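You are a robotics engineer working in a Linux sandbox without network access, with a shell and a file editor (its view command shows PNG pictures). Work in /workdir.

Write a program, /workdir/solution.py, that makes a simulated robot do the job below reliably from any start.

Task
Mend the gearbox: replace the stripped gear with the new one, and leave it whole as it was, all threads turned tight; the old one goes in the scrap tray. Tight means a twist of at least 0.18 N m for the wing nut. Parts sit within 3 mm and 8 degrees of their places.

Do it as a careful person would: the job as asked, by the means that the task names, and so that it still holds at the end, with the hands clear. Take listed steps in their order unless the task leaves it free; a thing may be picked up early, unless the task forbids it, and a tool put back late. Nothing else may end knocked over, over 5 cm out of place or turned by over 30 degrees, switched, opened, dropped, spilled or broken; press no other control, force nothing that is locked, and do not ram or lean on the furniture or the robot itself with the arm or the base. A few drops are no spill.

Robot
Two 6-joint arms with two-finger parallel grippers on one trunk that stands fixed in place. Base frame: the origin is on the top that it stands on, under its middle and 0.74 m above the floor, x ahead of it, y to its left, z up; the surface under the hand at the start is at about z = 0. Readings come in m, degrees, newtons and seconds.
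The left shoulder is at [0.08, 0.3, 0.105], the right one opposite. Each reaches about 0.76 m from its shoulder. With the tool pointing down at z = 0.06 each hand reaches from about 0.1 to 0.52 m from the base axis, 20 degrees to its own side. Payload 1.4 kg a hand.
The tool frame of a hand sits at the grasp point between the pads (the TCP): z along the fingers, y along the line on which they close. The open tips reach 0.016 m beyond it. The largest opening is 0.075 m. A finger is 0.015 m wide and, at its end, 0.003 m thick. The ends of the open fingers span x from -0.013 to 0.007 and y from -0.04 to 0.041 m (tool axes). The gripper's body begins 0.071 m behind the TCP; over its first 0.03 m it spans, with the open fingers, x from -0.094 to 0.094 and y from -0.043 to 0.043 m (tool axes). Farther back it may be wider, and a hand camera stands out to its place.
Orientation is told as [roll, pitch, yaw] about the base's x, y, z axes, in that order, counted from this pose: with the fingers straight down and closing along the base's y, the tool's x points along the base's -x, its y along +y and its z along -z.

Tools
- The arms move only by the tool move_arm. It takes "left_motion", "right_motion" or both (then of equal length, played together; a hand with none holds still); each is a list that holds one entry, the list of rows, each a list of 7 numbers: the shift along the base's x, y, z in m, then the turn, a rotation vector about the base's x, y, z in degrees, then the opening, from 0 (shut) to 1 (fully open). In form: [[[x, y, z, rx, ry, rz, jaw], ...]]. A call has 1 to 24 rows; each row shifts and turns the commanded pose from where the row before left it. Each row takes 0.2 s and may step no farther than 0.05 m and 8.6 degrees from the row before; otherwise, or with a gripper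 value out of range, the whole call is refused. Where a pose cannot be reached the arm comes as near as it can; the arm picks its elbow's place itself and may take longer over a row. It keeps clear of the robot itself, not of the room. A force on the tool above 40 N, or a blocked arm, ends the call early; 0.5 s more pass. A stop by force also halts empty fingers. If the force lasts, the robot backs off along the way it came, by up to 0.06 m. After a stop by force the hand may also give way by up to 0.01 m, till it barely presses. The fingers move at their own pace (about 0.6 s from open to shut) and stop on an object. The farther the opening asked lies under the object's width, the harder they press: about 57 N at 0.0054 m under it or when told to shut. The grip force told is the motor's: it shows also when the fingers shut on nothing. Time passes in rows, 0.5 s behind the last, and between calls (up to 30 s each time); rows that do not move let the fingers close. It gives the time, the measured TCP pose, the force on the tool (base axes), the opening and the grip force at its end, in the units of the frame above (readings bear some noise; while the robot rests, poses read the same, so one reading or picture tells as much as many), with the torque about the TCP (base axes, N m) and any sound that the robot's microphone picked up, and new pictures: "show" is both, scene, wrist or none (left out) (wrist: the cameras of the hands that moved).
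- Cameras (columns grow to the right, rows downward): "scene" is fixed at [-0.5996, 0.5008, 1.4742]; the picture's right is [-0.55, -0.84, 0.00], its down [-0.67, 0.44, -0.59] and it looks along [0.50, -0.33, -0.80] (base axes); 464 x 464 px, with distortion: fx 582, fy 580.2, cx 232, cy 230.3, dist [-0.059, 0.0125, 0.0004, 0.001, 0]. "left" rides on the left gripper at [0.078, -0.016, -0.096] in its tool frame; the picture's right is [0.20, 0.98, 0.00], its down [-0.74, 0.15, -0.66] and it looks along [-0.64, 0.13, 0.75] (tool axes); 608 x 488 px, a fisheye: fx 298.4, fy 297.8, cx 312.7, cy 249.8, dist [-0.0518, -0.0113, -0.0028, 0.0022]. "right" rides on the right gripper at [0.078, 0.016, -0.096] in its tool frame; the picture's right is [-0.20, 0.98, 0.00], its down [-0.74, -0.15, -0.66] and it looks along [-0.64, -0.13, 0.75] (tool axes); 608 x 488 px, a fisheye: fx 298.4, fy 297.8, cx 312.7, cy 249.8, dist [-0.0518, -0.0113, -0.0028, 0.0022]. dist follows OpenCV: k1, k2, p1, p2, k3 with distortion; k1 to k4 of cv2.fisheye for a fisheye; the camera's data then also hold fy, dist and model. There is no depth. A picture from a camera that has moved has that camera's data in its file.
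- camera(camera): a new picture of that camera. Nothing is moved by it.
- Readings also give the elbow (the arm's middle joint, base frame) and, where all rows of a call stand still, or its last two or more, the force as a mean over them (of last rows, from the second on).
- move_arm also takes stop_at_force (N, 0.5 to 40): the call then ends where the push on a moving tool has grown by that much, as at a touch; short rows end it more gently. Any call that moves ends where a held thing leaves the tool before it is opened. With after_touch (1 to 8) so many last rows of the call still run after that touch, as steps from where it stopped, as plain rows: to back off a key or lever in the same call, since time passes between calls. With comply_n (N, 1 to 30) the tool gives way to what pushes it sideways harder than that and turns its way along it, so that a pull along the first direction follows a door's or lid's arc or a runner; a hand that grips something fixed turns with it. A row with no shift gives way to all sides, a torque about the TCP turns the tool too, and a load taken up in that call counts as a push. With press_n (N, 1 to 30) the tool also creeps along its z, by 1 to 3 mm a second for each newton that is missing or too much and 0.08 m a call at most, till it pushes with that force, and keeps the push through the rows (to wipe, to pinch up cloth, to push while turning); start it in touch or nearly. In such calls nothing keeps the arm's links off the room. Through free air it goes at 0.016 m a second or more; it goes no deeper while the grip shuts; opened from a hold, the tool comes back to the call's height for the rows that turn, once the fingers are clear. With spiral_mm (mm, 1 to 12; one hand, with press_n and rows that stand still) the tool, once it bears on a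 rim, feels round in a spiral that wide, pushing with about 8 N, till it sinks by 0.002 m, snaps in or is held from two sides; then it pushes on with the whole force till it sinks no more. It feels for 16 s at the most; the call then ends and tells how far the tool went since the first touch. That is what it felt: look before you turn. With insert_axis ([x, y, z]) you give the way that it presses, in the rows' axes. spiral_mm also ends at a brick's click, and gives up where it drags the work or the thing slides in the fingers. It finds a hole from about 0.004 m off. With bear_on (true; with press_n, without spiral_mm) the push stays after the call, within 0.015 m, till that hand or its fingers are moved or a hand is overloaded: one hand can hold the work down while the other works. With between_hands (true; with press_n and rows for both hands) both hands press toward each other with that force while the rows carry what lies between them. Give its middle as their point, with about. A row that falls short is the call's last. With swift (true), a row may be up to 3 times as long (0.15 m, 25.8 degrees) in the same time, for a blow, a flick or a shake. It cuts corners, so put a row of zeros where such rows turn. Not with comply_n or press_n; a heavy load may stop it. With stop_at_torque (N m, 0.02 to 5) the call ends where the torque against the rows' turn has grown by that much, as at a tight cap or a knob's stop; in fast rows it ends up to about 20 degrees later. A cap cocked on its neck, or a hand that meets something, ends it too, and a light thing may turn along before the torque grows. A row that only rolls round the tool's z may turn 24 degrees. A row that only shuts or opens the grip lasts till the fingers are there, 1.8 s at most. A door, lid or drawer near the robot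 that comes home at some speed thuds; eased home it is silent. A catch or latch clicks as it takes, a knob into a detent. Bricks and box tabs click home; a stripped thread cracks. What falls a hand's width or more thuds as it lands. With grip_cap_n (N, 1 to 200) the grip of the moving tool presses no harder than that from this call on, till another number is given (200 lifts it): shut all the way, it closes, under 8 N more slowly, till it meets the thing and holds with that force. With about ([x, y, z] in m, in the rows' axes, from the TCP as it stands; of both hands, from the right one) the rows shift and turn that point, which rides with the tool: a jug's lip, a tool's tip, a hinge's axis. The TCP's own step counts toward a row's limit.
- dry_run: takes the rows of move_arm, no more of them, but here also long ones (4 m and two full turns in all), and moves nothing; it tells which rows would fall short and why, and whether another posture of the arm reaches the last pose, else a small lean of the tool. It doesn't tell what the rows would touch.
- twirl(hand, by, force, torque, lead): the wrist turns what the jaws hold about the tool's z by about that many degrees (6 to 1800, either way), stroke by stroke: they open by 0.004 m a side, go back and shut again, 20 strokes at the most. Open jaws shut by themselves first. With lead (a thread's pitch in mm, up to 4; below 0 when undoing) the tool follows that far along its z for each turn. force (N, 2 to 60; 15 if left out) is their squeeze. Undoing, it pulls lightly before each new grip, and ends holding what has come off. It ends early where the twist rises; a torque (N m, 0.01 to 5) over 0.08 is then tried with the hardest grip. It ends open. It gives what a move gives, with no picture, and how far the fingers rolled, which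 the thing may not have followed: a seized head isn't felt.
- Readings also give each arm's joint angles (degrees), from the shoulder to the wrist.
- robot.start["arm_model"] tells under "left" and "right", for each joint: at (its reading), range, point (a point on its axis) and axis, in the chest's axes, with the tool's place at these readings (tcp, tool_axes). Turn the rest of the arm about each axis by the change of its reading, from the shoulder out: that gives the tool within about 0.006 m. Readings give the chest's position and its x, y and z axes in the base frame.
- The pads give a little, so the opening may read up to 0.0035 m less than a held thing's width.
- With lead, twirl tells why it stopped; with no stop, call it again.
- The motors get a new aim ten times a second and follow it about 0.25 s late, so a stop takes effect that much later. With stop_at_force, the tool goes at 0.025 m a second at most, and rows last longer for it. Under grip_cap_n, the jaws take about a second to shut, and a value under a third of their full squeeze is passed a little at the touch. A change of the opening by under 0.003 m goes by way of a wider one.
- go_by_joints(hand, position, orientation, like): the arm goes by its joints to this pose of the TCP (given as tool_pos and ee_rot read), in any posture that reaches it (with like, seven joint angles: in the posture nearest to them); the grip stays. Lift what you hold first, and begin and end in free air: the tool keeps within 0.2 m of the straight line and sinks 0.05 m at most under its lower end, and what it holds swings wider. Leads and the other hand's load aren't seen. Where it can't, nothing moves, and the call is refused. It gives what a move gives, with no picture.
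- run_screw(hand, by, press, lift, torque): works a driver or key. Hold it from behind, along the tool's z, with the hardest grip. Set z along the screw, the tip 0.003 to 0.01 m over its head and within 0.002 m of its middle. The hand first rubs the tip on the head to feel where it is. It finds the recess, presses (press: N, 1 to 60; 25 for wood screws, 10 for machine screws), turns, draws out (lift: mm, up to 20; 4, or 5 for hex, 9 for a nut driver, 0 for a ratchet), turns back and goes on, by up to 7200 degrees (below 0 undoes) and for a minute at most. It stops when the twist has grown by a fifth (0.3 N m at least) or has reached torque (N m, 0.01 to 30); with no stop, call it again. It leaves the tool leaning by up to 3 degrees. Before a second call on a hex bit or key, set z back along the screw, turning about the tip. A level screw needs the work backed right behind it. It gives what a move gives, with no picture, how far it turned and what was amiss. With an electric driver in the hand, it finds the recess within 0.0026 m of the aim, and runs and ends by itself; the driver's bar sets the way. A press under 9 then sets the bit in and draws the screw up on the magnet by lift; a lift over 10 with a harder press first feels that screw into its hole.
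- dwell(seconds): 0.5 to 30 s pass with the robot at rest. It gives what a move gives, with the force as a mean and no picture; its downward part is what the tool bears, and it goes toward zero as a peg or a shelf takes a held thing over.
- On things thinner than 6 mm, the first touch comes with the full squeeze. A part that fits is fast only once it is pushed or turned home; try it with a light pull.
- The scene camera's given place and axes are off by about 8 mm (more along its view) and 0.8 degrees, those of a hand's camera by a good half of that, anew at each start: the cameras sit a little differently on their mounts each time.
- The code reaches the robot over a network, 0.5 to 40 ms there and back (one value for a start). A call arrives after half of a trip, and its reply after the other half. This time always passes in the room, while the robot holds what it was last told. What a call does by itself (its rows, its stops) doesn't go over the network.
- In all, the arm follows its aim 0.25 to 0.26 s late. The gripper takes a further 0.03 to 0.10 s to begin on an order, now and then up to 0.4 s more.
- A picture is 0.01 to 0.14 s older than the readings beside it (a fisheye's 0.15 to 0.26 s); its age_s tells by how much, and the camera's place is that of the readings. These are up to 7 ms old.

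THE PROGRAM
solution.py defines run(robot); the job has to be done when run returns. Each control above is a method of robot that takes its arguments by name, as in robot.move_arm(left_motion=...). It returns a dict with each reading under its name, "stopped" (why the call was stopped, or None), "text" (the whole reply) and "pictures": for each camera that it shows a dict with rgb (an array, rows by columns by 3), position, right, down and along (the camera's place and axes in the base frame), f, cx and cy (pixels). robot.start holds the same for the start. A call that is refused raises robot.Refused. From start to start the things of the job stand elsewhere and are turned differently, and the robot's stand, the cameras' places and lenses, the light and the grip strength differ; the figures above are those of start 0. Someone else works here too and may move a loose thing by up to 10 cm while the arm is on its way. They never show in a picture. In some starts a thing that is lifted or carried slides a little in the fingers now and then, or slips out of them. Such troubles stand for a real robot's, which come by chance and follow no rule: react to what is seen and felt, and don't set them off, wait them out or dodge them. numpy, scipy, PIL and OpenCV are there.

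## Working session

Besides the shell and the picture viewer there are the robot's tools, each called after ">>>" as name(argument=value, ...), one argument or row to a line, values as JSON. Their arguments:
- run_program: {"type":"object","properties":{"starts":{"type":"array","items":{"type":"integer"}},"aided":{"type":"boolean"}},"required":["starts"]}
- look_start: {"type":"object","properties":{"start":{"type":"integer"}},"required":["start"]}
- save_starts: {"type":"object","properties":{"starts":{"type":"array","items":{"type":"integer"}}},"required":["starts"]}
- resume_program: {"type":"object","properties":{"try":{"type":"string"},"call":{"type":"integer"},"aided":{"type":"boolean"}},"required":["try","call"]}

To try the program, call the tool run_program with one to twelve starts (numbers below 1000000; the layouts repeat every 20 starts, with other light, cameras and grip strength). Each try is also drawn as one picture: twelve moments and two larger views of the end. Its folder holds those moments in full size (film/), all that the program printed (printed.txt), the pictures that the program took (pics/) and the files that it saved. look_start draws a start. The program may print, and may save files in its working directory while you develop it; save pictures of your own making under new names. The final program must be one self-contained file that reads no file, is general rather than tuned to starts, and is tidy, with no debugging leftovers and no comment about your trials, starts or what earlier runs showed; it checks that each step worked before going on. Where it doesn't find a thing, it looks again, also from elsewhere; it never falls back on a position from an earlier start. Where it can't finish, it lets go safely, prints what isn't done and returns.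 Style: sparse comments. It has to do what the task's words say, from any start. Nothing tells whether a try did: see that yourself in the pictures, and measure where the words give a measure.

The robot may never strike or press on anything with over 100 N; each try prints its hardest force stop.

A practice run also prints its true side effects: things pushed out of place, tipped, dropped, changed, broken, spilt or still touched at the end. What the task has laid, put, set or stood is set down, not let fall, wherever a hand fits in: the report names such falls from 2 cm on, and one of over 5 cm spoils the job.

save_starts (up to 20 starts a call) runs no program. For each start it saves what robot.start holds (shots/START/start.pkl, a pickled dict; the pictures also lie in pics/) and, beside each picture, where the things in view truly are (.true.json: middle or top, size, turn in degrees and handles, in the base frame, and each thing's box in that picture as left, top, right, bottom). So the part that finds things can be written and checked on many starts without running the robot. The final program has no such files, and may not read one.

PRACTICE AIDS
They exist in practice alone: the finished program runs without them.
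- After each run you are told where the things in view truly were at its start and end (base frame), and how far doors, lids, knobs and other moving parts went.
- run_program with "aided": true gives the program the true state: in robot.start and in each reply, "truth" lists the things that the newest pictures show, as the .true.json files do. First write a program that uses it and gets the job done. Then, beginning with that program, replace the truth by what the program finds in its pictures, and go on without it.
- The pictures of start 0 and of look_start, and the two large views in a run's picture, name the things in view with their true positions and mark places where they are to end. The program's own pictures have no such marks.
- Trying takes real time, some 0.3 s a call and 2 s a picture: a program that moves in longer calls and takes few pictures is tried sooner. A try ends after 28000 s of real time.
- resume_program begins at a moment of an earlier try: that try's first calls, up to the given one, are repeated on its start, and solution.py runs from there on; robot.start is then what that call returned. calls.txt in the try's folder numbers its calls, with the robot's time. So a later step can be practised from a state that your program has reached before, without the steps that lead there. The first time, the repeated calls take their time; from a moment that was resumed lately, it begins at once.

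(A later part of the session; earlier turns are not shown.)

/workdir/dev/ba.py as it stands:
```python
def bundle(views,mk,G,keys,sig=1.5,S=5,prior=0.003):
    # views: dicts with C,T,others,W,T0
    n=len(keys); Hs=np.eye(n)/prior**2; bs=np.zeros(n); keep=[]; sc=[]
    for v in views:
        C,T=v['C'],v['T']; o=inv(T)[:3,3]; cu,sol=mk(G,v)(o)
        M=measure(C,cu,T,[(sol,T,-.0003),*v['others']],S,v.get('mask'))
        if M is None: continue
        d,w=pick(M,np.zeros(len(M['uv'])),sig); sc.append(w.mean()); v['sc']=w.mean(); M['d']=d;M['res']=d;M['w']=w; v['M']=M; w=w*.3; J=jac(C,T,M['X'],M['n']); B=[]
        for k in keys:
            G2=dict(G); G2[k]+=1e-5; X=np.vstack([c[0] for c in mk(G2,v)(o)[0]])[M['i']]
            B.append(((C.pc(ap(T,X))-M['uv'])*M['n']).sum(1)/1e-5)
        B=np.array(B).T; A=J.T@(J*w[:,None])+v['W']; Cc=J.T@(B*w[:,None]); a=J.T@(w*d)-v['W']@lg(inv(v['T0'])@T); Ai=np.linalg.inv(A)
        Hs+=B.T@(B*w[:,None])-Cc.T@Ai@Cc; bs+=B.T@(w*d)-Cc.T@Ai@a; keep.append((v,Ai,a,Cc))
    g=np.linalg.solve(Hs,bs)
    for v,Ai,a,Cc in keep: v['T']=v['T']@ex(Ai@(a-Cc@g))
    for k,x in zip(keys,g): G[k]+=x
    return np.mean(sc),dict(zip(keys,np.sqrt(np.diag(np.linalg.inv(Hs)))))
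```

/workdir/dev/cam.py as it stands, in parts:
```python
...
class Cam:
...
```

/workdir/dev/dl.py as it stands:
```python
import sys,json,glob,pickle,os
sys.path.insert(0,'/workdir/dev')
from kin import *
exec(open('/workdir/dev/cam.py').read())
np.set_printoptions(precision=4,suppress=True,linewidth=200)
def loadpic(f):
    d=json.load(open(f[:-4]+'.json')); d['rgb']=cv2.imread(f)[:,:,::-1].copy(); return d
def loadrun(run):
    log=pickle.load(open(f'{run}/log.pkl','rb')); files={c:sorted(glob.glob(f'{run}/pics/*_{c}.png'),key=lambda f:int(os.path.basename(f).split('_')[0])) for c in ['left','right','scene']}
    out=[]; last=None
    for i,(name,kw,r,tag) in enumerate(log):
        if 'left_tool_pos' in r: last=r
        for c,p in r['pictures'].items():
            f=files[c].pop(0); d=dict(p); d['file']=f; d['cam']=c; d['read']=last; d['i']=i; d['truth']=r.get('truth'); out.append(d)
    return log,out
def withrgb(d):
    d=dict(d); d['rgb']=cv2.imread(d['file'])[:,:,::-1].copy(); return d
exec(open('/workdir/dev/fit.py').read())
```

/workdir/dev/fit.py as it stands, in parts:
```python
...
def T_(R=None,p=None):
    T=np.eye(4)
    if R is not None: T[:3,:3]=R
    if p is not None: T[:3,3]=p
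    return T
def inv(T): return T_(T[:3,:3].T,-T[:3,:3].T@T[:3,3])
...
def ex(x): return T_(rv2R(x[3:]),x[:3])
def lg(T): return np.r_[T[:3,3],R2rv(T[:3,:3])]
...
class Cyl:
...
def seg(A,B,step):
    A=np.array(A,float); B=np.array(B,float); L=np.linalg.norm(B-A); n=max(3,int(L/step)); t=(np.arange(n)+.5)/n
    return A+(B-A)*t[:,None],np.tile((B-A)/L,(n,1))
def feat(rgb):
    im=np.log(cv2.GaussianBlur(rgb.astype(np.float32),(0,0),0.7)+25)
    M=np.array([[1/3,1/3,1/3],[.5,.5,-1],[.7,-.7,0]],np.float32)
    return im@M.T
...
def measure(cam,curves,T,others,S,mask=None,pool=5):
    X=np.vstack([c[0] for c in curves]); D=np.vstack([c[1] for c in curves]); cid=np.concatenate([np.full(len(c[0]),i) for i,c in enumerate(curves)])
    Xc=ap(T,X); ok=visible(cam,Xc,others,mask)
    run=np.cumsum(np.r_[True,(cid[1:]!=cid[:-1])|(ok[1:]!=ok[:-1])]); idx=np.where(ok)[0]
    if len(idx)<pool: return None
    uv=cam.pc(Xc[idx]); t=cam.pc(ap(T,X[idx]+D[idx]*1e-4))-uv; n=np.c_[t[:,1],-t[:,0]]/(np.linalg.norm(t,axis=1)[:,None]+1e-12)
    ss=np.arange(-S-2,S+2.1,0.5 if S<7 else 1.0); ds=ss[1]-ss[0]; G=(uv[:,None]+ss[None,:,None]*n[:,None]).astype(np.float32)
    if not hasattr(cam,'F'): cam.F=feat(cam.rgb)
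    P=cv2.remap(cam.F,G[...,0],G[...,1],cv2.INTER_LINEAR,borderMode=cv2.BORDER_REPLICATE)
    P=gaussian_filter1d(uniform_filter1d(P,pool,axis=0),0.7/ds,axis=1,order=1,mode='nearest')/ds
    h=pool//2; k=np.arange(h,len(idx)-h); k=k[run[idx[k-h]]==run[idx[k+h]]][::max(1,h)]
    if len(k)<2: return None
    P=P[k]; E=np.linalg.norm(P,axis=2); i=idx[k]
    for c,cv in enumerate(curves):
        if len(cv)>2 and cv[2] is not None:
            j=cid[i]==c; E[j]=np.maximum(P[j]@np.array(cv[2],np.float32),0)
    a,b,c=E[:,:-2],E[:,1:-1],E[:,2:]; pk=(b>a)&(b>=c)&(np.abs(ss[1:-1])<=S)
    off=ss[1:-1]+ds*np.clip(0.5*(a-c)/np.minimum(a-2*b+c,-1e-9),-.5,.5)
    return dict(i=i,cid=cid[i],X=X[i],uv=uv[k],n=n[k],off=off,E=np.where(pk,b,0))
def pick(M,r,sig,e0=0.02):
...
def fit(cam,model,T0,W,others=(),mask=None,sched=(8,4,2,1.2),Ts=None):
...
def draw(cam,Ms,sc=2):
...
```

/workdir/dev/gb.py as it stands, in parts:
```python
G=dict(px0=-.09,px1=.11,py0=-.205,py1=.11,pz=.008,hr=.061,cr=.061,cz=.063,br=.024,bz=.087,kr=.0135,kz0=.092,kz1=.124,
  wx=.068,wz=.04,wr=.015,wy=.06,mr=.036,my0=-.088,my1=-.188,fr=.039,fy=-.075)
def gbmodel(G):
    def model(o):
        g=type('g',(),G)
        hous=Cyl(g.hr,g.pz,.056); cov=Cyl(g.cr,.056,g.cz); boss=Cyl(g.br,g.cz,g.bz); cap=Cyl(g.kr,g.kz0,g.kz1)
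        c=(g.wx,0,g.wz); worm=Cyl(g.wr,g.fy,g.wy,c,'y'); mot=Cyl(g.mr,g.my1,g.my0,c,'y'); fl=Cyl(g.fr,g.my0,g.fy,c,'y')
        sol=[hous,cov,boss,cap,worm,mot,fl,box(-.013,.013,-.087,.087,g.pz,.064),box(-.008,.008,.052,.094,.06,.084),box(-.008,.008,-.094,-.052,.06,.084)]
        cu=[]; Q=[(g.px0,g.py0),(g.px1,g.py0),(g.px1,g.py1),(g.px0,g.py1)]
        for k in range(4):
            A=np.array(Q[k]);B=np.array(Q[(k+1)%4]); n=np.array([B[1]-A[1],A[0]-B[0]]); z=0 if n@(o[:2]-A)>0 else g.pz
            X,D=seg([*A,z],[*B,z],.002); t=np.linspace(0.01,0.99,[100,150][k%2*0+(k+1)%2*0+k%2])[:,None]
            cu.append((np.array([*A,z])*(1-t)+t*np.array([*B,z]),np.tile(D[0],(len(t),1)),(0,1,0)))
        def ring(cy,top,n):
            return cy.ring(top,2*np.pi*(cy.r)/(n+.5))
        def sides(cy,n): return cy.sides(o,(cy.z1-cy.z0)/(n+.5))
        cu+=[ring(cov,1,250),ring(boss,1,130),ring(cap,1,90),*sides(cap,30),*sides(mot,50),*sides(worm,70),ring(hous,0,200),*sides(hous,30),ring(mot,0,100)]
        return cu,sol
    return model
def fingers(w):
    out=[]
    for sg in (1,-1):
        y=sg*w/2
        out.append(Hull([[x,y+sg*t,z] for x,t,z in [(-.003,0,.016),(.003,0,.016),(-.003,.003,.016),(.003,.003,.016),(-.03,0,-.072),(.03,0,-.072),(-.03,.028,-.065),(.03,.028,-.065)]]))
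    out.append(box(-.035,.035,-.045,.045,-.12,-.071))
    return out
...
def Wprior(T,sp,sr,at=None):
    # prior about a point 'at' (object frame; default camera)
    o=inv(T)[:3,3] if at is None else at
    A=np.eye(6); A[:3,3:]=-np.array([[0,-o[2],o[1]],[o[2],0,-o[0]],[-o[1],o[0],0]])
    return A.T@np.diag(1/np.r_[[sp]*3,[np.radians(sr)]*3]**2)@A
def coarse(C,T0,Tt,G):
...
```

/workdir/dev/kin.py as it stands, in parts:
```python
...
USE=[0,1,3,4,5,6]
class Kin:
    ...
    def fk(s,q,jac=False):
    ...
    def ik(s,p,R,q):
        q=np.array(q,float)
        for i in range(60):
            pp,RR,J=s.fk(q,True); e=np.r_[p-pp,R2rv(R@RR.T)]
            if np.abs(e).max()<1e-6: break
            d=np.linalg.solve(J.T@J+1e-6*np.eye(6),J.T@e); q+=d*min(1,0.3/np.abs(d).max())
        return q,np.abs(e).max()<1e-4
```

View /tmp/a.png

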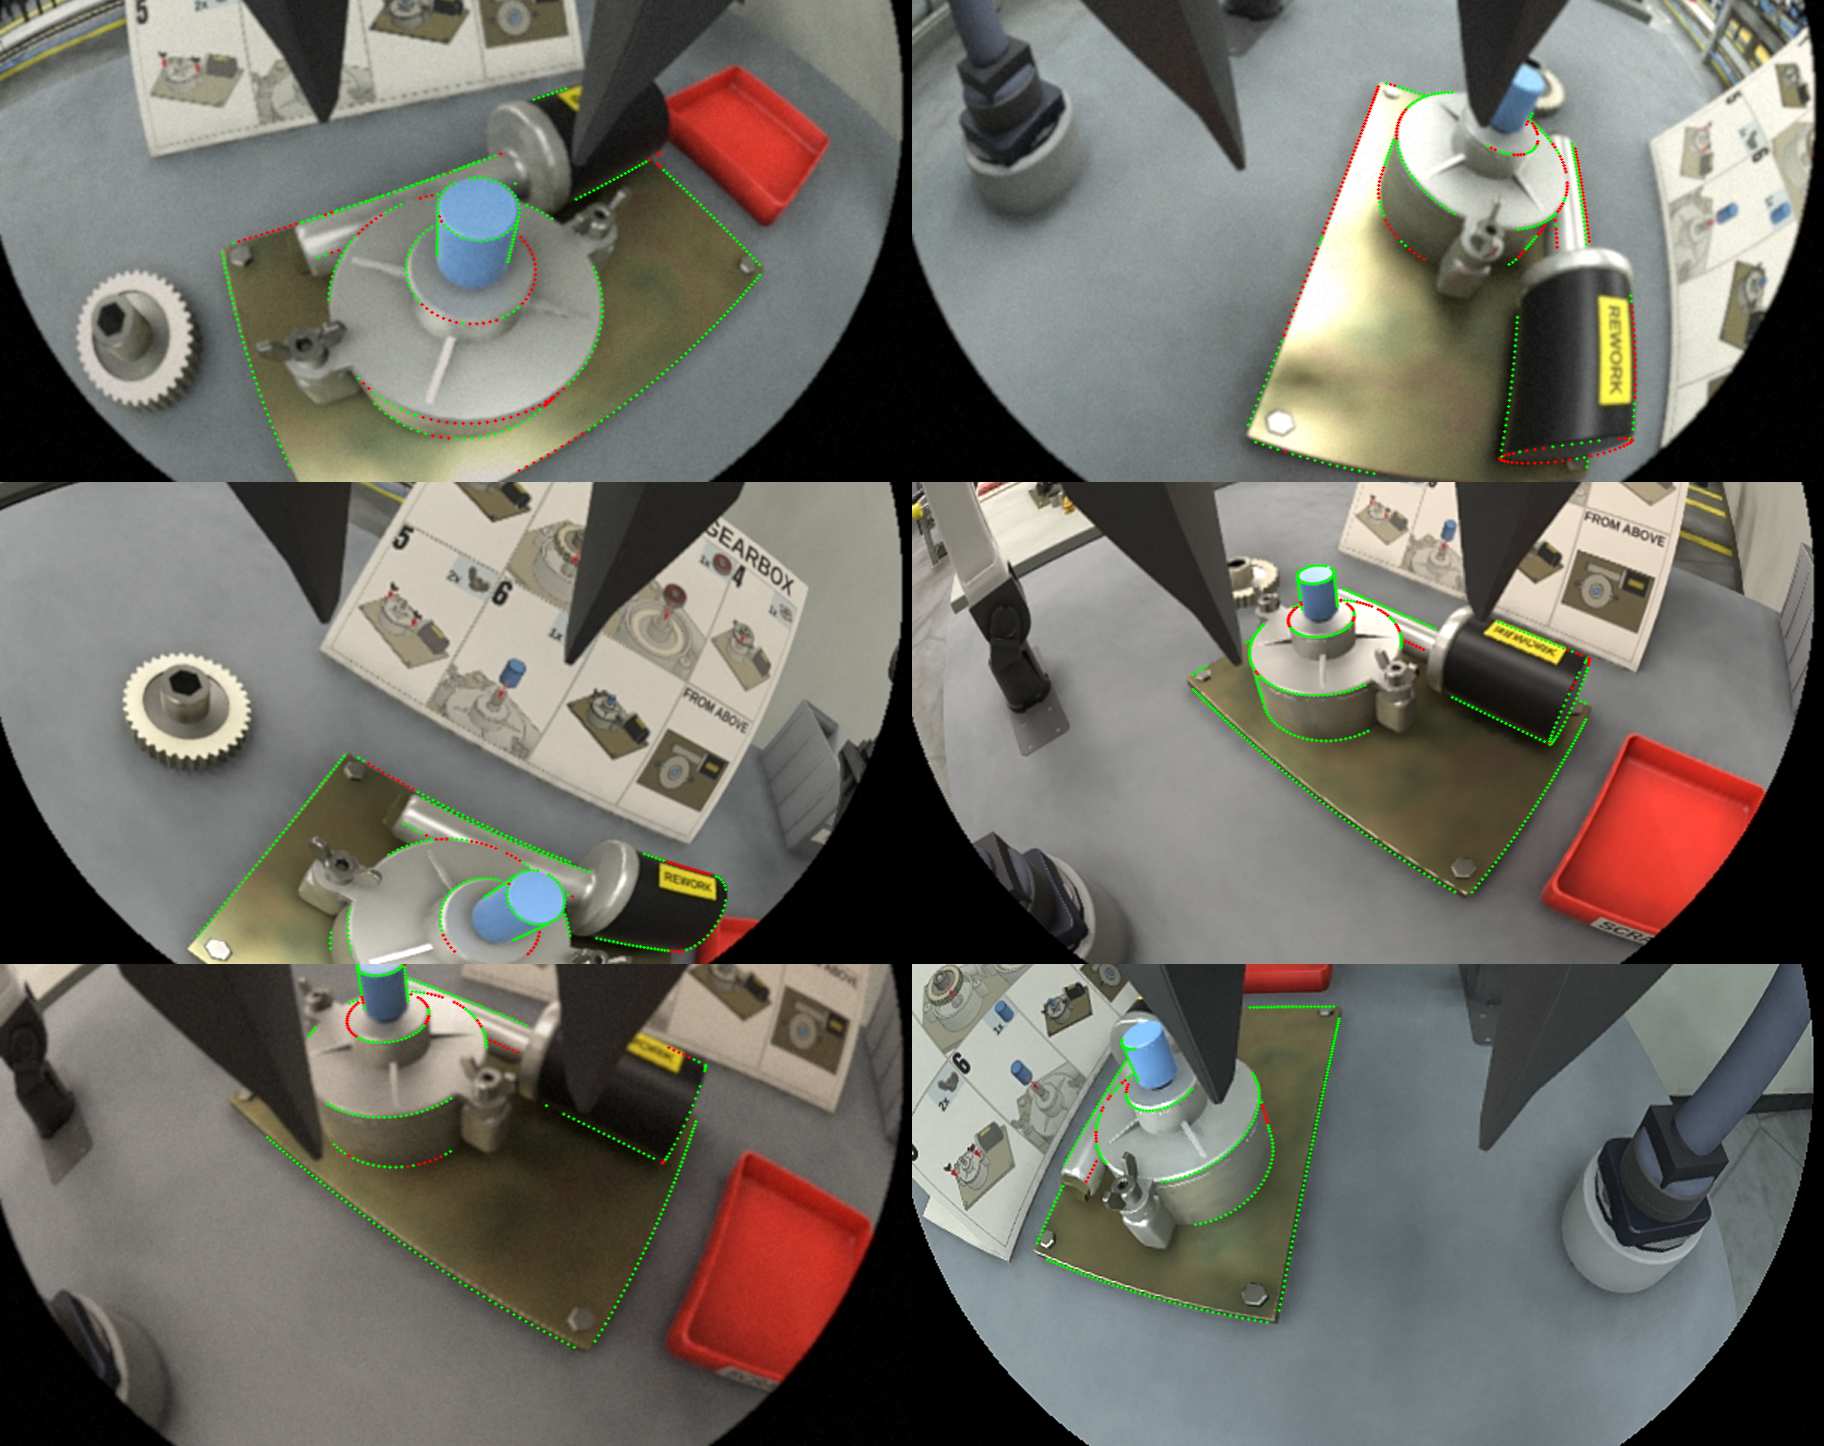

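```bash
cd /workdir; python3 - <<'E'
s=open('dev/fit.py').read()
s=s.replace("im=np.log(cv2.GaussianBlur(rgb.astype(np.float32),(0,0),0.7)+25)","im=cv2.GaussianBlur(rgb.astype(np.float32),(0,0),0.6)")
s=s.replace("""    P=gaussian_filter1d(uniform_filter1d(P,pool,axis=0),0.7/ds,axis=1,order=1,mode='nearest')/ds
""","""    P=uniform_filter1d(P,pool,axis=0); lum=P[...,0]+25
    P=gaussian_filter1d(P,0.7/ds,axis=1,order=1,mode='nearest')/ds
""")
s=s.replace("E=np.where(pk,b,0))","E=np.where(pk,b,0)/lum[k,1:-1])")
open('dev/fit.py','w').write(s)
s=open('dev/gb.py').read()
a=s.index('G=dict'); b=s.index('def gbmodel')
s=s[:a]+"""G=dict(px0=-.084,px1=.1145,py0=-.2,py1=.1145,pz=.009,hr=.060,cr=.061,cz=.0625,br=.0255,bz=.087,kr=.0135,kr0=.013,krt=.013,kz0=.092,kz1=.124,
  wx=.072,wz=.0446,wr=.015,wy=.06,mr=.035,my0=-.088,my1=-.185,fr=.039,fy=-.075,ly0=-.168,ly1=-.105,lx0=.061,lx1=.083,lz=.08,pb=0.)
"""+s[b:]
s=s.replace("cap=Cyl(g.kr,g.kz0,g.kz1)","cap=Cyl(g.kr0,g.kz0,g.kz1-.001,r1=g.kr); capt=Cyl(g.krt,g.kz0,g.kz1)")
s=s.replace("c=(g.wx,0,g.wz); worm=Cyl(g.wr,g.fy,g.wy,c,'y')","c=(g.wx,0,g.wz); worm=Cyl(g.wr,g.fy,g.wy,(.068,0,.04),'y')")
s=s.replace("ring(cap,1,90),*sides(cap,30),*sides(mot,50),*sides(worm,70),","ring(capt,1,90),*sides(cap,30),*sides(mot,50),")
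s=s.replace("z=0 if n@","z=g.pb if n@")
s=s.replace("        return cu,sol","""        L=[(g.lx0,g.ly0,g.lz),(g.lx1,g.ly0,g.lz),(g.lx1,g.ly1,g.lz),(g.lx0,g.ly1,g.lz)]
        for k in range(4):
            A=np.array(L[k]);B=np.array(L[(k+1)%4]); cu.append(seg(A,B,np.linalg.norm(A-B)/(15.5,45.5)[k%2]))
        return cu,sol""")
s=s.replace("(0,1,0)))","(0,1.3,0)))")
open('dev/gb.py','w').write(s)
E
cat > /tmp/t.py <<'E'
exec(open('dev/dl.py').read()); exec(open('dev/gb.py').read()); exec(open('dev/ba.py').read())
_,V=pickle.load(open('dev/ba1.pkl','rb'))
for v in V: v.update(C=Cam(withrgb(v['d'])),W=Wprior(v['T0'],.015,4),others=[(fingers(.075),v['Tt'],.002)])
keys=[k for k in G if k not in ('cr','kz1','my0','wy','fy','fr','kz0','wr')]
for it in range(25):
    U=[v for v in V if v['sc']>.58 or it==0 and v['sc']>.55]
    s,sd=bundle(U,lambda G,v:gbmodel(G),G,keys,sig=3 if it<8 else 1.5,S=8 if it<8 else 4)
    if it%4==0: print(len(U),s,{k:round(float(G[k])*1000,1) for k in keys})
print({k:round(float(x)*1000,2) for k,x in sd.items()})
for v in V:
    v['T'],v['sc'],v['H'],v['M']=coarse(v['C'],v['T0'],v['Tt'],G)
print(np.round([v['sc'] for v in V],2))
ims=[draw(v['C'],[v['M']],3)[::-1,::-1][700:,400:1400] for v in [V[6],V[8],V[35],V[42]]]
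cv2.imwrite('/tmp/a.png',np.vstack([np.hstack(ims[k:k+2]) for k in (0,2)]))
pickle.dump((G,[{k:v[k] for k in ('T','T0','d','sc','H','Tg','run','Tt')} for v in V]),open('dev/ba2.pkl','wb'))
E
python3 /tmp/t.py
```

```text
98 0.796271653695788 {'px0': -85.0, 'px1': 114.3, 'py0': -200.1, 'py1': 115.2, 'pz': 10.4, 'hr': 60.3, 'cz': 62.6, 'br': 25.6, 'bz': 86.6, 'kr': 13.4, 'kr0': 13.4, 'krt': 13.4, 'wx': 70.5, 'wz': 46.2, 'mr': 34.9, 'my1': -185.0, 'ly0': -168.1, 'ly1': -107.1, 'lx0': 60.2, 'lx1': 81.1, 'lz': 82.6, 'pb': 6.2}
98 0.8498724617734476 {'px0': -85.2, 'px1': 114.3, 'py0': -200.1, 'py1': 115.3, 'pz': 10.5, 'hr': 60.4, 'cz': 62.6, 'br': 25.5, 'bz': 86.4, 'kr': 13.4, 'kr0': 13.4, 'krt': 13.4, 'wx': 70.2, 'wz': 46.4, 'mr': 34.9, 'my1': -185.0, 'ly0': -168.2, 'ly1': -107.2, 'lx0': 60.0, 'lx1': 80.8, 'lz': 82.9, 'pb': 6.9}
98 0.7857936617707778 {'px0': -85.0, 'px1': 114.4, 'py0': -200.0, 'py1': 115.3, 'pz': 10.6, 'hr': 60.3, 'cz': 62.6, 'br': 25.6, 'bz': 86.4, 'kr': 13.4, 'kr0': 13.4, 'krt': 13.5, 'wx': 70.3, 'wz': 46.5, 'mr': 35.0, 'my1': -185.0, 'ly0': -168.1, 'ly1': -107.2, 'lx0': 60.0, 'lx1': 80.7, 'lz': 83.0, 'pb': 6.9}
98 0.7951874754889687 {'px0': -84.8, 'px1': 114.7, 'py0': -200.0, 'py1': 115.2, 'pz': 10.6, 'hr': 60.2, 'cz': 62.5, 'br': 25.7, 'bz': 86.7, 'kr': 13.4, 'kr0': 13.4, 'krt': 13.5, 'wx': 70.5, 'wz': 46.6, 'mr': 35.1, 'my1': -185.0, 'ly0': -168.1, 'ly1': -107.1, 'lx0': 60.0, 'lx1': 80.8, 'lz': 83.2, 'pb': 6.7}
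98 0.795417589506988 {'px0': -84.8, 'px1': 114.7, 'py0': -200.0, 'py1': 115.2, 'pz': 10.6, 'hr': 60.2, 'cz': 62.5, 'br': 25.7, 'bz': 86.7, 'kr': 13.4, 'kr0': 13.4, 'krt': 13.5, 'wx': 70.5, 'wz': 46.6, 'mr': 35.1, 'my1': -185.0, 'ly0': -168.1, 'ly1': -107.1, 'lx0': 60.0, 'lx1': 80.8, 'lz': 83.2, 'pb': 6.6}
98 0.7954307669266413 {'px0': -84.8, 'px1': 114.7, 'py0': -200.0, 'py1': 115.2, 'pz': 10.6, 'hr': 60.2, 'cz': 62.5, 'br': 25.7, 'bz': 86.7, 'kr': 13.4, 'kr0': 13.4, 'krt': 13.5, 'wx': 70.5, 'wz': 46.6, 'mr': 35.1, 'my1': -185.0, 'ly0': -168.1, 'ly1': -107.1, 'lx0': 60.0, 'lx1': 80.8, 'lz': 83.2, 'pb': 6.6}
98 0.7953907032961725 {'px0': -84.8, 'px1': 114.7, 'py0': -200.0, 'py1': 115.2, 'pz': 10.6, 'hr': 60.2, 'cz': 62.5, 'br': 25.7, 'bz': 86.7, 'kr': 13.4, 'kr0': 13.4, 'krt': 13.5, 'wx': 70.5, 'wz': 46.6, 'mr': 35.1, 'my1': -185.0, 'ly0': -168.1, 'ly1': -107.1, 'lx0': 60.0, 'lx1': 80.8, 'lz': 83.2, 'pb': 6.6}
{'px0': 0.09, 'px1': 0.19, 'py0': 0.15, 'py1': 0.1, 'pz': 0.16, 'hr': 0.06, 'cz': 0.08, 'br': 0.04, 'bz': 0.08, 'kr': 0.07, 'kr0': 0.07, 'krt': 0.03, 'wx': 0.18, 'wz': 0.22, 'mr': 0.06, 'my1': 0.14, 'ly0': 0.17, 'ly1': 0.13, 'lx0': 0.17, 'lx1': 0.19, 'lz': 0.17, 'pb': 0.31}
[0.78 0.76 0.71 0.72 0.73 0.73 0.68 0.74 0.61 0.71 0.75 0.73 0.78 0.72 0.65 0.73 0.75 0.67 0.73 0.68 0.75 0.58 0.65 0.7  0.73 0.7  0.83 0.78 0.83 0.82 0.72 0.81 0.82 0.8  0.77 0.82 0.82 0.83 0.82
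 0.8  0.72 0.82 0.83 0.79 0.78 0.79 0.82 0.72 0.68 0.76 0.72 0.79 0.79 0.74 0.84 0.8  0.73 0.81 0.79 0.76 0.8  0.8  0.8  0.81 0.79 0.76 0.72 0.79 0.71 0.73 0.73 0.75 0.74 0.64 0.68 0.7  0.7  0.79
 0.81 0.76 0.87 0.85 0.7  0.84 0.79 0.83 0.85 0.75 0.8  0.83 0.8  0.79 0.78 0.71 0.76 0.78 0.73 0.73 0.71 0.71 0.63 0.73 0.78 0.79]
```

View /tmp/a.png

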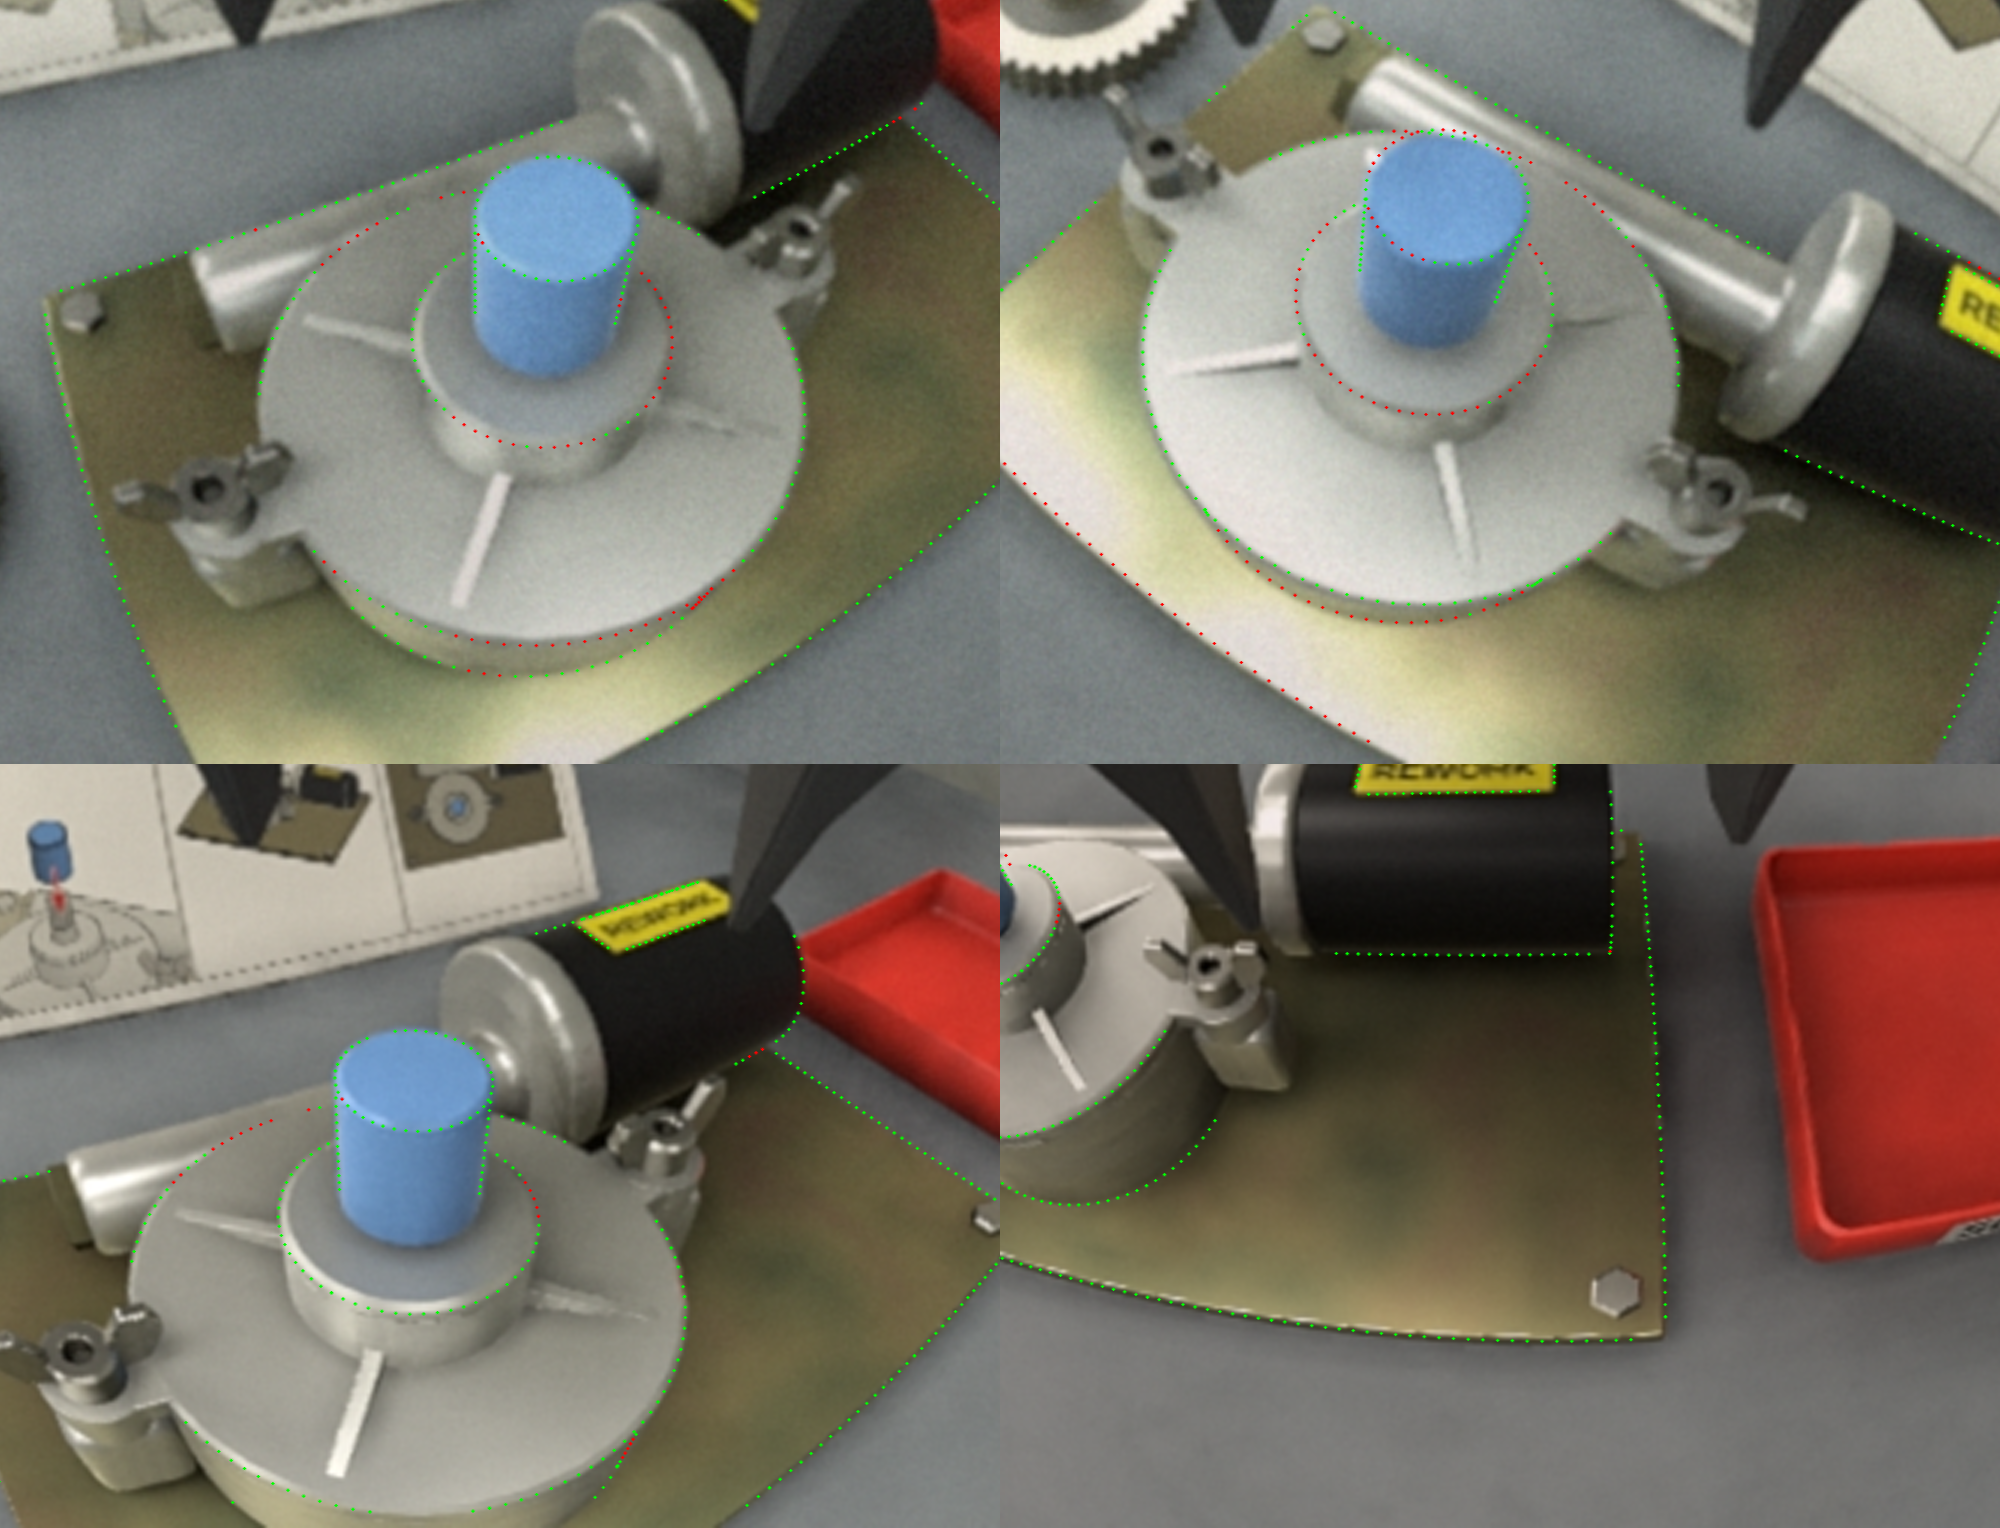

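```bash
cd /workdir; cat > /tmp/t.py <<'E'
exec(open('dev/dl.py').read()); exec(open('dev/gb.py').read())
from scipy.optimize import least_squares
np.set_printoptions(precision=2)
G,V=pickle.load(open('dev/ba2.pkl','rb'))
sc=np.r_[[1000]*3,[57.3]*3]
for run in ['004_start2','004_start16','004_start7','004_start4']:
  log,P=loadrun('runs/'+run)
  for side in ['left','right']:
    K=Kin(log[0][2],side); U=[v for v in V if v['run']==run and v['d']['cam']==side and v['sc']>.65]
    Tm=inv(U[0]['Tt'])
    for v in U:
        v['q']=np.radians(np.array(v['d']['read'][side+'_joint angles'])[USE]); v['Tc']=v['Tg']@inv(v['T']); v['Tc0']=v['Tg']@inv(v['T0'])
        v['q'],_=K.ik(*(lambda T:(T[:3,3],T[:3,:3]))(v['Tc0']@inv(Tm)),v['q'])
    def res(x,raw=False):
        o=[]
        for v in U:
            p,R=K.fk(v['q']+x[:6]); Tc=T_(R,p)@Tm@ex(x[6:12]); e=lg(inv(Tc)@v['Tc']); o.append(e*sc)
        o=np.array(o)
        return o if raw else np.r_[(o/[1,1,1,.3,.3,.3]).ravel(),x[:6]/.05,x[6:9]/.003,x[9:12]/.005]
    x=least_squares(res,np.zeros(12),loss='soft_l1').x
    print(run,side,'dq',np.degrees(x[:6]),'mount',x[6:]*sc,'rms',res(x,True).std(0))
    if run=='004_start16':
      for v,e in zip(U,res(x,True)):
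        Tt=v['Tc']@inv(Tm@ex(x[6:12])); q,_=K.ik(Tt[:3,3],Tt[:3,:3],v['q'])
        print('   q',np.degrees(v['q']).round(0),'dq',np.degrees(q-v['q']),'e',e,'sd',np.sqrt(np.diag(np.linalg.inv(v['H'])))[3:]*57.3)
E
python3 /tmp/t.py
```

```text
004_start2 left dq [-1.35  2.37 -1.15  2.15  1.2  -1.87] mount [ 1.16 -4.34 -2.72  0.21 -0.07 -0.06] rms [1.61 1.58 1.49 0.2  0.3  0.38]
004_start2 right dq [ 1.47 -0.63  1.39 -0.65  1.62  0.91] mount [ 2.13 -1.95 -2.65 -0.23  0.15  0.08] rms [1.15 1.78 0.98 0.34 0.32 0.32]
004_start16 left dq [ 3.42 -2.88  1.7  -2.56  2.11  1.22] mount [ 1.5   1.68 -0.12 -0.21 -0.06 -0.11] rms [2.58 1.84 2.08 0.18 0.37 0.47]
   q [ 45. -10.  92.  78.  89.  -0.] dq [ 3.76 -2.82  1.23 -2.27  2.12  1.66] e [-1.82  1.2  -1.   -0.09 -0.03 -0.2 ] sd [0.12 0.18 0.14]
   q [45.  0. 93. 80. 90. -0.] dq [ 3.5  -2.98  1.81 -2.76  1.57  1.47] e [-1.41 -0.32 -0.04 -0.06 -0.33 -0.51] sd [0.13 0.17 0.13]
   q [29.  3. 88. 80. 90. 25.] dq [ 2.82 -3.81  2.74 -2.83  1.72  0.38] e [ 4.95 -0.77 -1.17  0.06 -0.39  0.  ] sd [0.09 0.15 0.11]
   q [ 61.   3.  89.  80.  90. -25.] dq [ 3.44 -2.2   1.38 -2.85  1.8   2.05] e [-1.68  0.56  3.57  0.01  0.28 -0.81] sd [0.11 0.17 0.13]
   q [ 46. -27. 113.  70.  90.  -1.] dq [ 5.13 -2.91  0.44 -1.19  2.94  2.25] e [-3.48  3.53 -4.68  0.02 -0.3   0.37] sd [0.13 0.19 0.17]
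   q [45. -7. 85. 72. 90.  1.] dq [ 4.03 -2.9   1.61 -2.65  2.91  1.36] e [-1.28  0.07  0.04 -0.33  0.06  0.53] sd [0.12 0.19 0.14]
   q [45.  9. 84. 72. 91.  0.] dq [ 3.15 -3.24  2.75 -3.26  2.06  1.1 ] e [ 1.56 -2.73  0.8   0.    0.12 -0.08] sd [0.09 0.14 0.13]
   q [ 52.   6.  89.  71.  91. -53.] dq [ 2.71 -2.65  1.87 -2.73  1.91  1.47] e [ 0.95 -3.09 -0.15  0.22  0.47 -0.8 ] sd [0.11 0.1  0.1 ]
   q [38.  6. 89. 71. 89. 53.] dq [ 3.39 -3.    2.1  -2.86  2.08  0.66] e [ 1.76 -0.7   0.74  0.01 -0.37  0.38] sd [0.1  0.16 0.12]
   q [45.  6. 90. 61. 90.  1.] dq [ 2.82 -3.1   2.47 -2.95  2.3   1.26] e [ 2.99 -2.01  0.44  0.06  0.75 -0.1 ] sd [0.08 0.14 0.12]
   q [24. -4. 94. 65. 88. 39.] dq [ 2.89 -3.48  1.9  -2.31  2.26  0.  ] e [ 4.85  2.27 -0.56 -0.41 -0.39  0.66] sd [0.12 0.15 0.13]
   q [ 66.  -6.  96.  65.  92. -39.] dq [ 3.6  -1.76  0.83 -2.62  2.5   1.93] e [ 0.02  1.48  4.15  0.3   0.5  -0.28] sd [0.13 0.19 0.14]
   q [46. -9. 92. 78. 91. -0.] dq [ 4.14 -2.81  1.43 -2.42  2.63  1.54] e [-1.88  0.44 -0.54 -0.13 -0.06  0.4 ] sd [0.12 0.17 0.14]
004_start16 right dq [-0.03 -0.1   0.19  0.58  0.68 -0.83] mount [ 2.6   0.76 -1.33  0.19  0.07 -0.  ] rms [0.53 0.69 0.59 0.2  0.38 0.43]
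   q [ 55. -10.  92.  78.  90.  -0.] dq [-0.18 -0.1   0.28  0.36  0.65 -1.  ] e [-0.61 -0.11  0.81 -0.12  0.02 -0.02] sd [0.25 0.28 0.17]
   q [54.  1. 93. 79. 90. -0.] dq [ 0.11 -0.04  0.14  0.26  0.83 -0.75] e [ 0.58  0.21  1.17 -0.34 -0.02 -0.1 ] sd [0.28 0.34 0.18]
   q [ 71.   3.  89.  79.  90. -25.] dq [-0.23 -0.19  0.36  0.53  0.7  -0.49] e [ 0.25 -0.68 -0.38  0.04 -0.37  0.37] sd [0.21 0.28 0.14]
   q [38.  3. 89. 79. 90. 25.] dq [ 0.13 -0.15  0.16  0.49  0.72 -1.37] e [-0.76 -0.13 -0.24 -0.16  0.53 -0.48] sd [0.18 0.23 0.13]
   q [ 54. -27. 113.  70.  90.   0.] dq [ 0.03  0.02 -0.01  0.82  0.89 -0.2 ] e [ 1.21  0.56 -0.39  0.11 -0.54  0.28] sd [0.28 0.31 0.2 ]
   q [54. -7. 84. 72. 90.  0.] dq [ 0.06 -0.37  0.42  0.24  0.74 -0.8 ] e [ 0.23 -0.25 -0.06 -0.39  0.08 -0.  ] sd [0.2  0.26 0.18]
   q [54.  8. 84. 72. 90.  0.] dq [-0.05  0.01  0.02  0.71  0.63 -0.88] e [-0.08  0.41  0.05  0.07  0.04 -0.01] sd [0.2  0.21 0.13]
   q [48.  6. 90. 71. 88. 53.] dq [ 0.22  0.08 -0.08  0.82  0.78 -1.34] e [-0.62 -0.56 -0.77  0.03  0.38 -0.67] sd [0.13 0.19 0.13]
   q [ 61.   6.  89.  71.  91. -53.] dq [-0.21  0.33 -0.22  0.83  0.79 -0.16] e [ 0.16  0.02  0.1   0.3  -0.49  0.67] sd [0.14 0.17 0.1 ]
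   q [55. 22. 69. 65. 90. -1.] dq [ 0.21 -0.13  0.42  0.57  0.76 -1.52] e [-0.43 -0.92 -0.32  0.19  0.58 -0.7 ] sd [0.15 0.17 0.16]
   q [ 76.  -5.  94.  65.  92. -38.] dq [-0.25 -0.08  0.14  0.69  0.6  -0.68] e [-0.13 -0.29 -0.59  0.08 -0.2   0.28] sd [0.22 0.26 0.27]
   q [33. -6. 96. 64. 88. 38.] dq [-0.06  0.39 -0.61  0.93  0.37 -1.59] e [ 0.31  1.82  0.04  0.25  0.61 -0.45] sd [0.17 0.19 0.15]
   q [54. -8. 92. 78. 89.  1.] dq [-0.34  0.13 -0.01  0.52  0.39 -0.61] e [ 0.29  0.75  1.05  0.01 -0.18  0.51] sd [0.25 0.28 0.16]
004_start7 left dq [ 1.41 -0.81  0.93 -0.99  0.7   1.77] mount [-0.55 -0.48 -1.08  0.11  0.13  0.11] rms [1.53 0.97 1.4  0.18 0.35 0.35]
004_start7 right dq [-1.9   0.13  1.01  1.22 -0.94  0.25] mount [3.35 2.54 7.43 0.07 0.47 0.2 ] rms [1.25 1.06 0.94 0.29 0.36 0.4 ]
004_start4 left dq [-0.02  0.56  0.25  0.48  1.06 -1.25] mount [-2.45  1.19  7.68  0.14  0.04  0.1 ] rms [0.7  0.89 0.65 0.12 0.31 0.42]
004_start4 right dq [-3.73  2.07 -1.33  4.15 -2.19 -2.75] mount [ 1.18  1.54 -2.02  0.11  0.65  0.22] rms [2.6  1.78 1.83 0.29 0.28 0.45]
```

```bash
cd /workdir; cat > /tmp/t.py <<'E'
exec(open('dev/dl.py').read()); exec(open('dev/gb.py').read())
from scipy.optimize import least_squares
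np.set_printoptions(precision=2)
G,V=pickle.load(open('dev/ba2.pkl','rb'))
sc=np.r_[[1000]*3,[57.3]*3]
SD=dict(off=[.05]*6,mount=[.003]*3+[.005]*3,base=[.005]*3+[.02]*3,gain=[.03]*6,back=[.01]*6,quad=[.03]*6)
for terms in [['off','mount'],['off','mount','base'],['off','mount','gain'],['off','mount','back'],['off','mount','gain','back'],['off','mount','gain','base'],['off','mount','gain','back','base'],['off','mount','gain','back','quad']]:
 tot=[];print(terms)
 for run in ['004_start2','004_start16','004_start7','004_start4']:
  log,P=loadrun('runs/'+run)
  for side in ['left','right']:
    K=Kin(log[0][2],side); U=[v for v in V if v['run']==run and v['d']['cam']==side and v['sc']>.65]
    Tm=inv(U[0]['Tt'])
    for v in U:
        v['q']=np.radians(np.array(v['d']['read'][side+'_joint angles'])[USE]); v['Tc']=v['Tg']@inv(v['T']); v['Tc0']=v['Tg']@inv(v['T0'])
        v['q'],_=K.ik(*(lambda T:(T[:3,3],T[:3,:3]))(v['Tc0']@inv(Tm)),v['q'])
        b=np.zeros(6); qp=K.q0
        for n,kw,r,tag in log[:v['d']['i']]:
            if 'left_width' in r:
                q=np.radians(np.array(r[side+'_joint angles'])[USE]); b=np.clip(b+(q-qp)/.01,-1,1); qp=q
        v['b']=b
    qm=np.mean([v['q'] for v in U],0); B=T_(None,[.06,.3 if side=='left' else -.3,0])
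    def res(x,raw=False):
        o=[]; X=dict.fromkeys(SD,np.zeros(6)); X.update({t:x[6*i:6*i+6]*SD[t] for i,t in enumerate(terms)})
        for v in U:
            p,R=K.fk(v['q']+X['off']+X['gain']*(v['q']-qm)+X['quad']*(v['q']-qm)**2+X['back']*v['b']); Tc=B@ex(X['base'])@inv(B)@T_(R,p)@Tm@ex(X['mount']); e=lg(inv(v['T']@inv(v['Tg'])@Tc)); 
            e2=lg(inv(v['T'])@inv(Tc)@v['Tg'])
            o.append(e2)
        o=np.array(o)
        if raw: return o,X
        return np.r_[np.concatenate([np.linalg.cholesky(np.linalg.inv(np.linalg.inv(v['H'])+np.diag([.0002]*3+[.0005]*3)**2)).T@e for v,e in zip(U,o)]),x]
    r=least_squares(res,np.zeros(6*len(terms)),loss='soft_l1',f_scale=2); o,X=res(r.x,True); tot.append((o*sc).std(0))
    if len(terms)>=4 and run!='004_start7' or terms[-1]=='back': print('  ',run,side,'%.0f'%r.cost,*[f"{t}{np.degrees(X[t]) if t in('off','back') else X[t]*sc if t in ('mount','base') else X[t]*100}" for t in terms[2:]])
 print('  rms',np.mean(tot,0))
E
python3 /tmp/t.py
```

```text
['off', 'mount']
  rms [1.22 1.54 1.5  0.24 0.22 0.48]
['off', 'mount', 'base']
  rms [0.85 0.84 0.6  0.22 0.19 0.46]
['off', 'mount', 'gain']
  rms [1.09 1.28 0.91 0.24 0.25 0.31]
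['off', 'mount', 'back']
   004_start2 left 231 back[-0.07 -0.24 -0.11 -0.19 -0.08 -0.32]
   004_start2 right 95 back[-0.07  0.    0.03 -0.   -0.05 -0.24]
   004_start16 left 402 back[-0.04  0.02 -0.04 -0.15 -0.03 -0.22]
   004_start16 right 101 back[-0.11 -0.04 -0.06 -0.2  -0.03 -0.43]
   004_start7 left 184 back[-0.14  0.07 -0.03 -0.1   0.03 -0.17]
   004_start7 right 172 back[-0.28 -0.1   0.02 -0.13 -0.13 -0.25]
   004_start4 left 132 back[-0.1  -0.04 -0.03 -0.12 -0.1  -0.35]
   004_start4 right 318 back[-0.64 -0.17 -0.11  0.05 -0.16  0.12]
  rms [0.98 1.35 1.24 0.25 0.19 0.24]
['off', 'mount', 'gain', 'back']
   004_start2 left 148 gain[-3.98 -2.05  0.26  1.43 -5.04  0.59] back[ 0.02 -0.13 -0.1  -0.2  -0.08 -0.16]
   004_start2 right 69 gain[-0.37  2.06  1.45  0.13 -1.35 -1.61] back[-0.04 -0.04 -0.04 -0.   -0.03  0.09]
   004_start16 left 313 gain[ 3.6   3.41  0.64 -0.95 14.07 -1.78] back[-0.15 -0.05 -0.03  0.02  0.01 -0.11]
   004_start16 right 88 gain[ 0.13  0.95  0.26 -0.64  0.64 -0.81] back[-0.08 -0.07 -0.07 -0.17 -0.03 -0.31]
   004_start7 left 147 gain[ 1.44  1.91  0.67 -0.41  5.28 -0.7 ] back[-0.2  -0.01 -0.04 -0.07 -0.03 -0.1 ]
   004_start7 right 168 gain[-0.05 -0.28 -0.61  0.1   2.49 -0.58] back[-0.26 -0.11  0.04 -0.14 -0.15 -0.18]
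   004_start4 left 111 gain[ 0.2   0.44  0.97 -0.72  3.03 -0.97] back[-0.12 -0.03 -0.07 -0.04 -0.08 -0.14]
   004_start4 right 284 gain[ 0.62 -2.81  0.28 -1.09  1.81  0.08] back[-0.71 -0.06 -0.09  0.02 -0.11  0.11]
  rms [0.92 1.18 0.81 0.22 0.23 0.22]
['off', 'mount', 'gain', 'base']
   004_start2 left 98 gain[-1.4   0.19  1.01  0.43  1.28 -0.84] base[13.93  0.25  3.02  0.12 -1.13  0.07]
   004_start2 right 38 gain[-0.19  1.76  1.37  1.53 -3.41 -1.65] base[ 1.38 -0.09  2.88 -0.12 -1.02  0.09]
   004_start16 left 84 gain[-0.37  0.11  0.42 -0.19  2.83 -1.54] base[-17.57   1.78   7.22   0.36  -0.21  -0.05]
   004_start16 right 107 gain[-0.66  0.06 -0.03 -0.93 -0.34 -1.45] base[ 2.09 -2.96  6.9  -0.19 -0.16  0.05]
   004_start4 left 82 gain[-0.5   0.26  0.46  0.57 -0.98 -1.33] base[ 5.92  1.81  5.34  0.07 -1.08 -0.  ]
   004_start4 right 106 gain[-0.34  0.28  0.96 -0.6   0.74 -1.15] base[20.34 -6.06 -3.56 -0.18 -0.6  -0.06]
  rms [0.64 0.69 0.42 0.16 0.16 0.27]
['off', 'mount', 'gain', 'back', 'base']
   004_start2 left 51 gain[-0.95  0.96  0.23  1.39 -0.47 -0.24] back[ 0.02 -0.14 -0.06 -0.21 -0.04 -0.32] base[15.59 -0.39  0.16  0.27 -0.9   0.05]
   004_start2 right 28 gain[-0.11  2.17  1.75  0.44 -2.69 -1.19] back[ 0.06 -0.06 -0.15 -0.12 -0.03 -0.21] base[ 3.24 -0.49  4.59 -0.01 -1.26  0.09]
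   004_start16 left 63 gain[ 0.03  0.45  0.54 -0.17  4.4  -1.12] back[-0.09 -0.03 -0.03 -0.04 -0.08 -0.12] base[-17.38   1.25   5.83   0.44  -0.11  -0.05]
   004_start16 right 59 gain[ 0.1   1.17  0.47 -0.44  0.58 -0.69] back[-0.06 -0.07 -0.1  -0.18 -0.01 -0.32] base[ 3.8  -2.05  3.96 -0.17 -0.36  0.04]
   004_start4 left 45 gain[ 0.24  0.57  0.86  0.12  4.21 -0.95] back[-0.08 -0.02 -0.08 -0.03 -0.1  -0.16] base[ 6.3   1.14  4.55  0.03 -1.03 -0.01]
   004_start4 right 63 gain[ 0.52  1.01  1.56 -1.78  3.09 -0.24] back[-0.26 -0.06 -0.13 -0.06 -0.06 -0.15] base[20.19 -5.84 -2.91 -0.22 -0.74 -0.1 ]
  rms [0.4  0.49 0.33 0.12 0.13 0.19]
['off', 'mount', 'gain', 'back', 'quad']
   004_start2 left 117 gain[-4.44 -2.06  0.39  1.32 -7.56  1.36] back[ 0.01 -0.1  -0.11 -0.15 -0.08 -0.2 ] quad[ 3.86  2.   -1.04  6.18 -0.29  1.52]
   004_start2 right 60 gain[-0.78  1.99  0.47  0.26 -2.48 -1.34] back[-0.19 -0.1  -0.14 -0.11 -0.04  0.26] quad[-2.21  2.03  1.32 -1.32 -0.06 -1.01]
   004_start16 left 309 gain[ 3.8   3.43  0.78 -1.13 16.44 -2.01] back[-0.14 -0.05 -0.02  0.05  0.01 -0.14] quad[-2.34  1.07 -0.51  1.63  0.44  0.14]
   004_start16 right 77 gain[ 0.14  1.19  0.37 -0.54  1.46 -0.62] back[-0.1  -0.09 -0.07 -0.11 -0.02 -0.38] quad[-0.69 -1.83  3.05 -5.21 -0.39  0.65]
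   004_start4 left 110 gain[ 0.13  0.47  0.91 -0.65  2.91 -0.97] back[-0.12 -0.03 -0.07 -0.04 -0.08 -0.15] quad[-0.14 -0.38  0.52 -3.13 -0.45 -0.05]
   004_start4 right 276 gain[ 0.48 -2.96 -1.01 -0.08  2.43 -0.19] back[-0.75 -0.09 -0.06  0.06 -0.12  0.3 ] quad[-0.79  1.67  4.02  0.01 -0.41 -0.8 ]
  rms [0.87 1.13 0.78 0.22 0.23 0.22]
```

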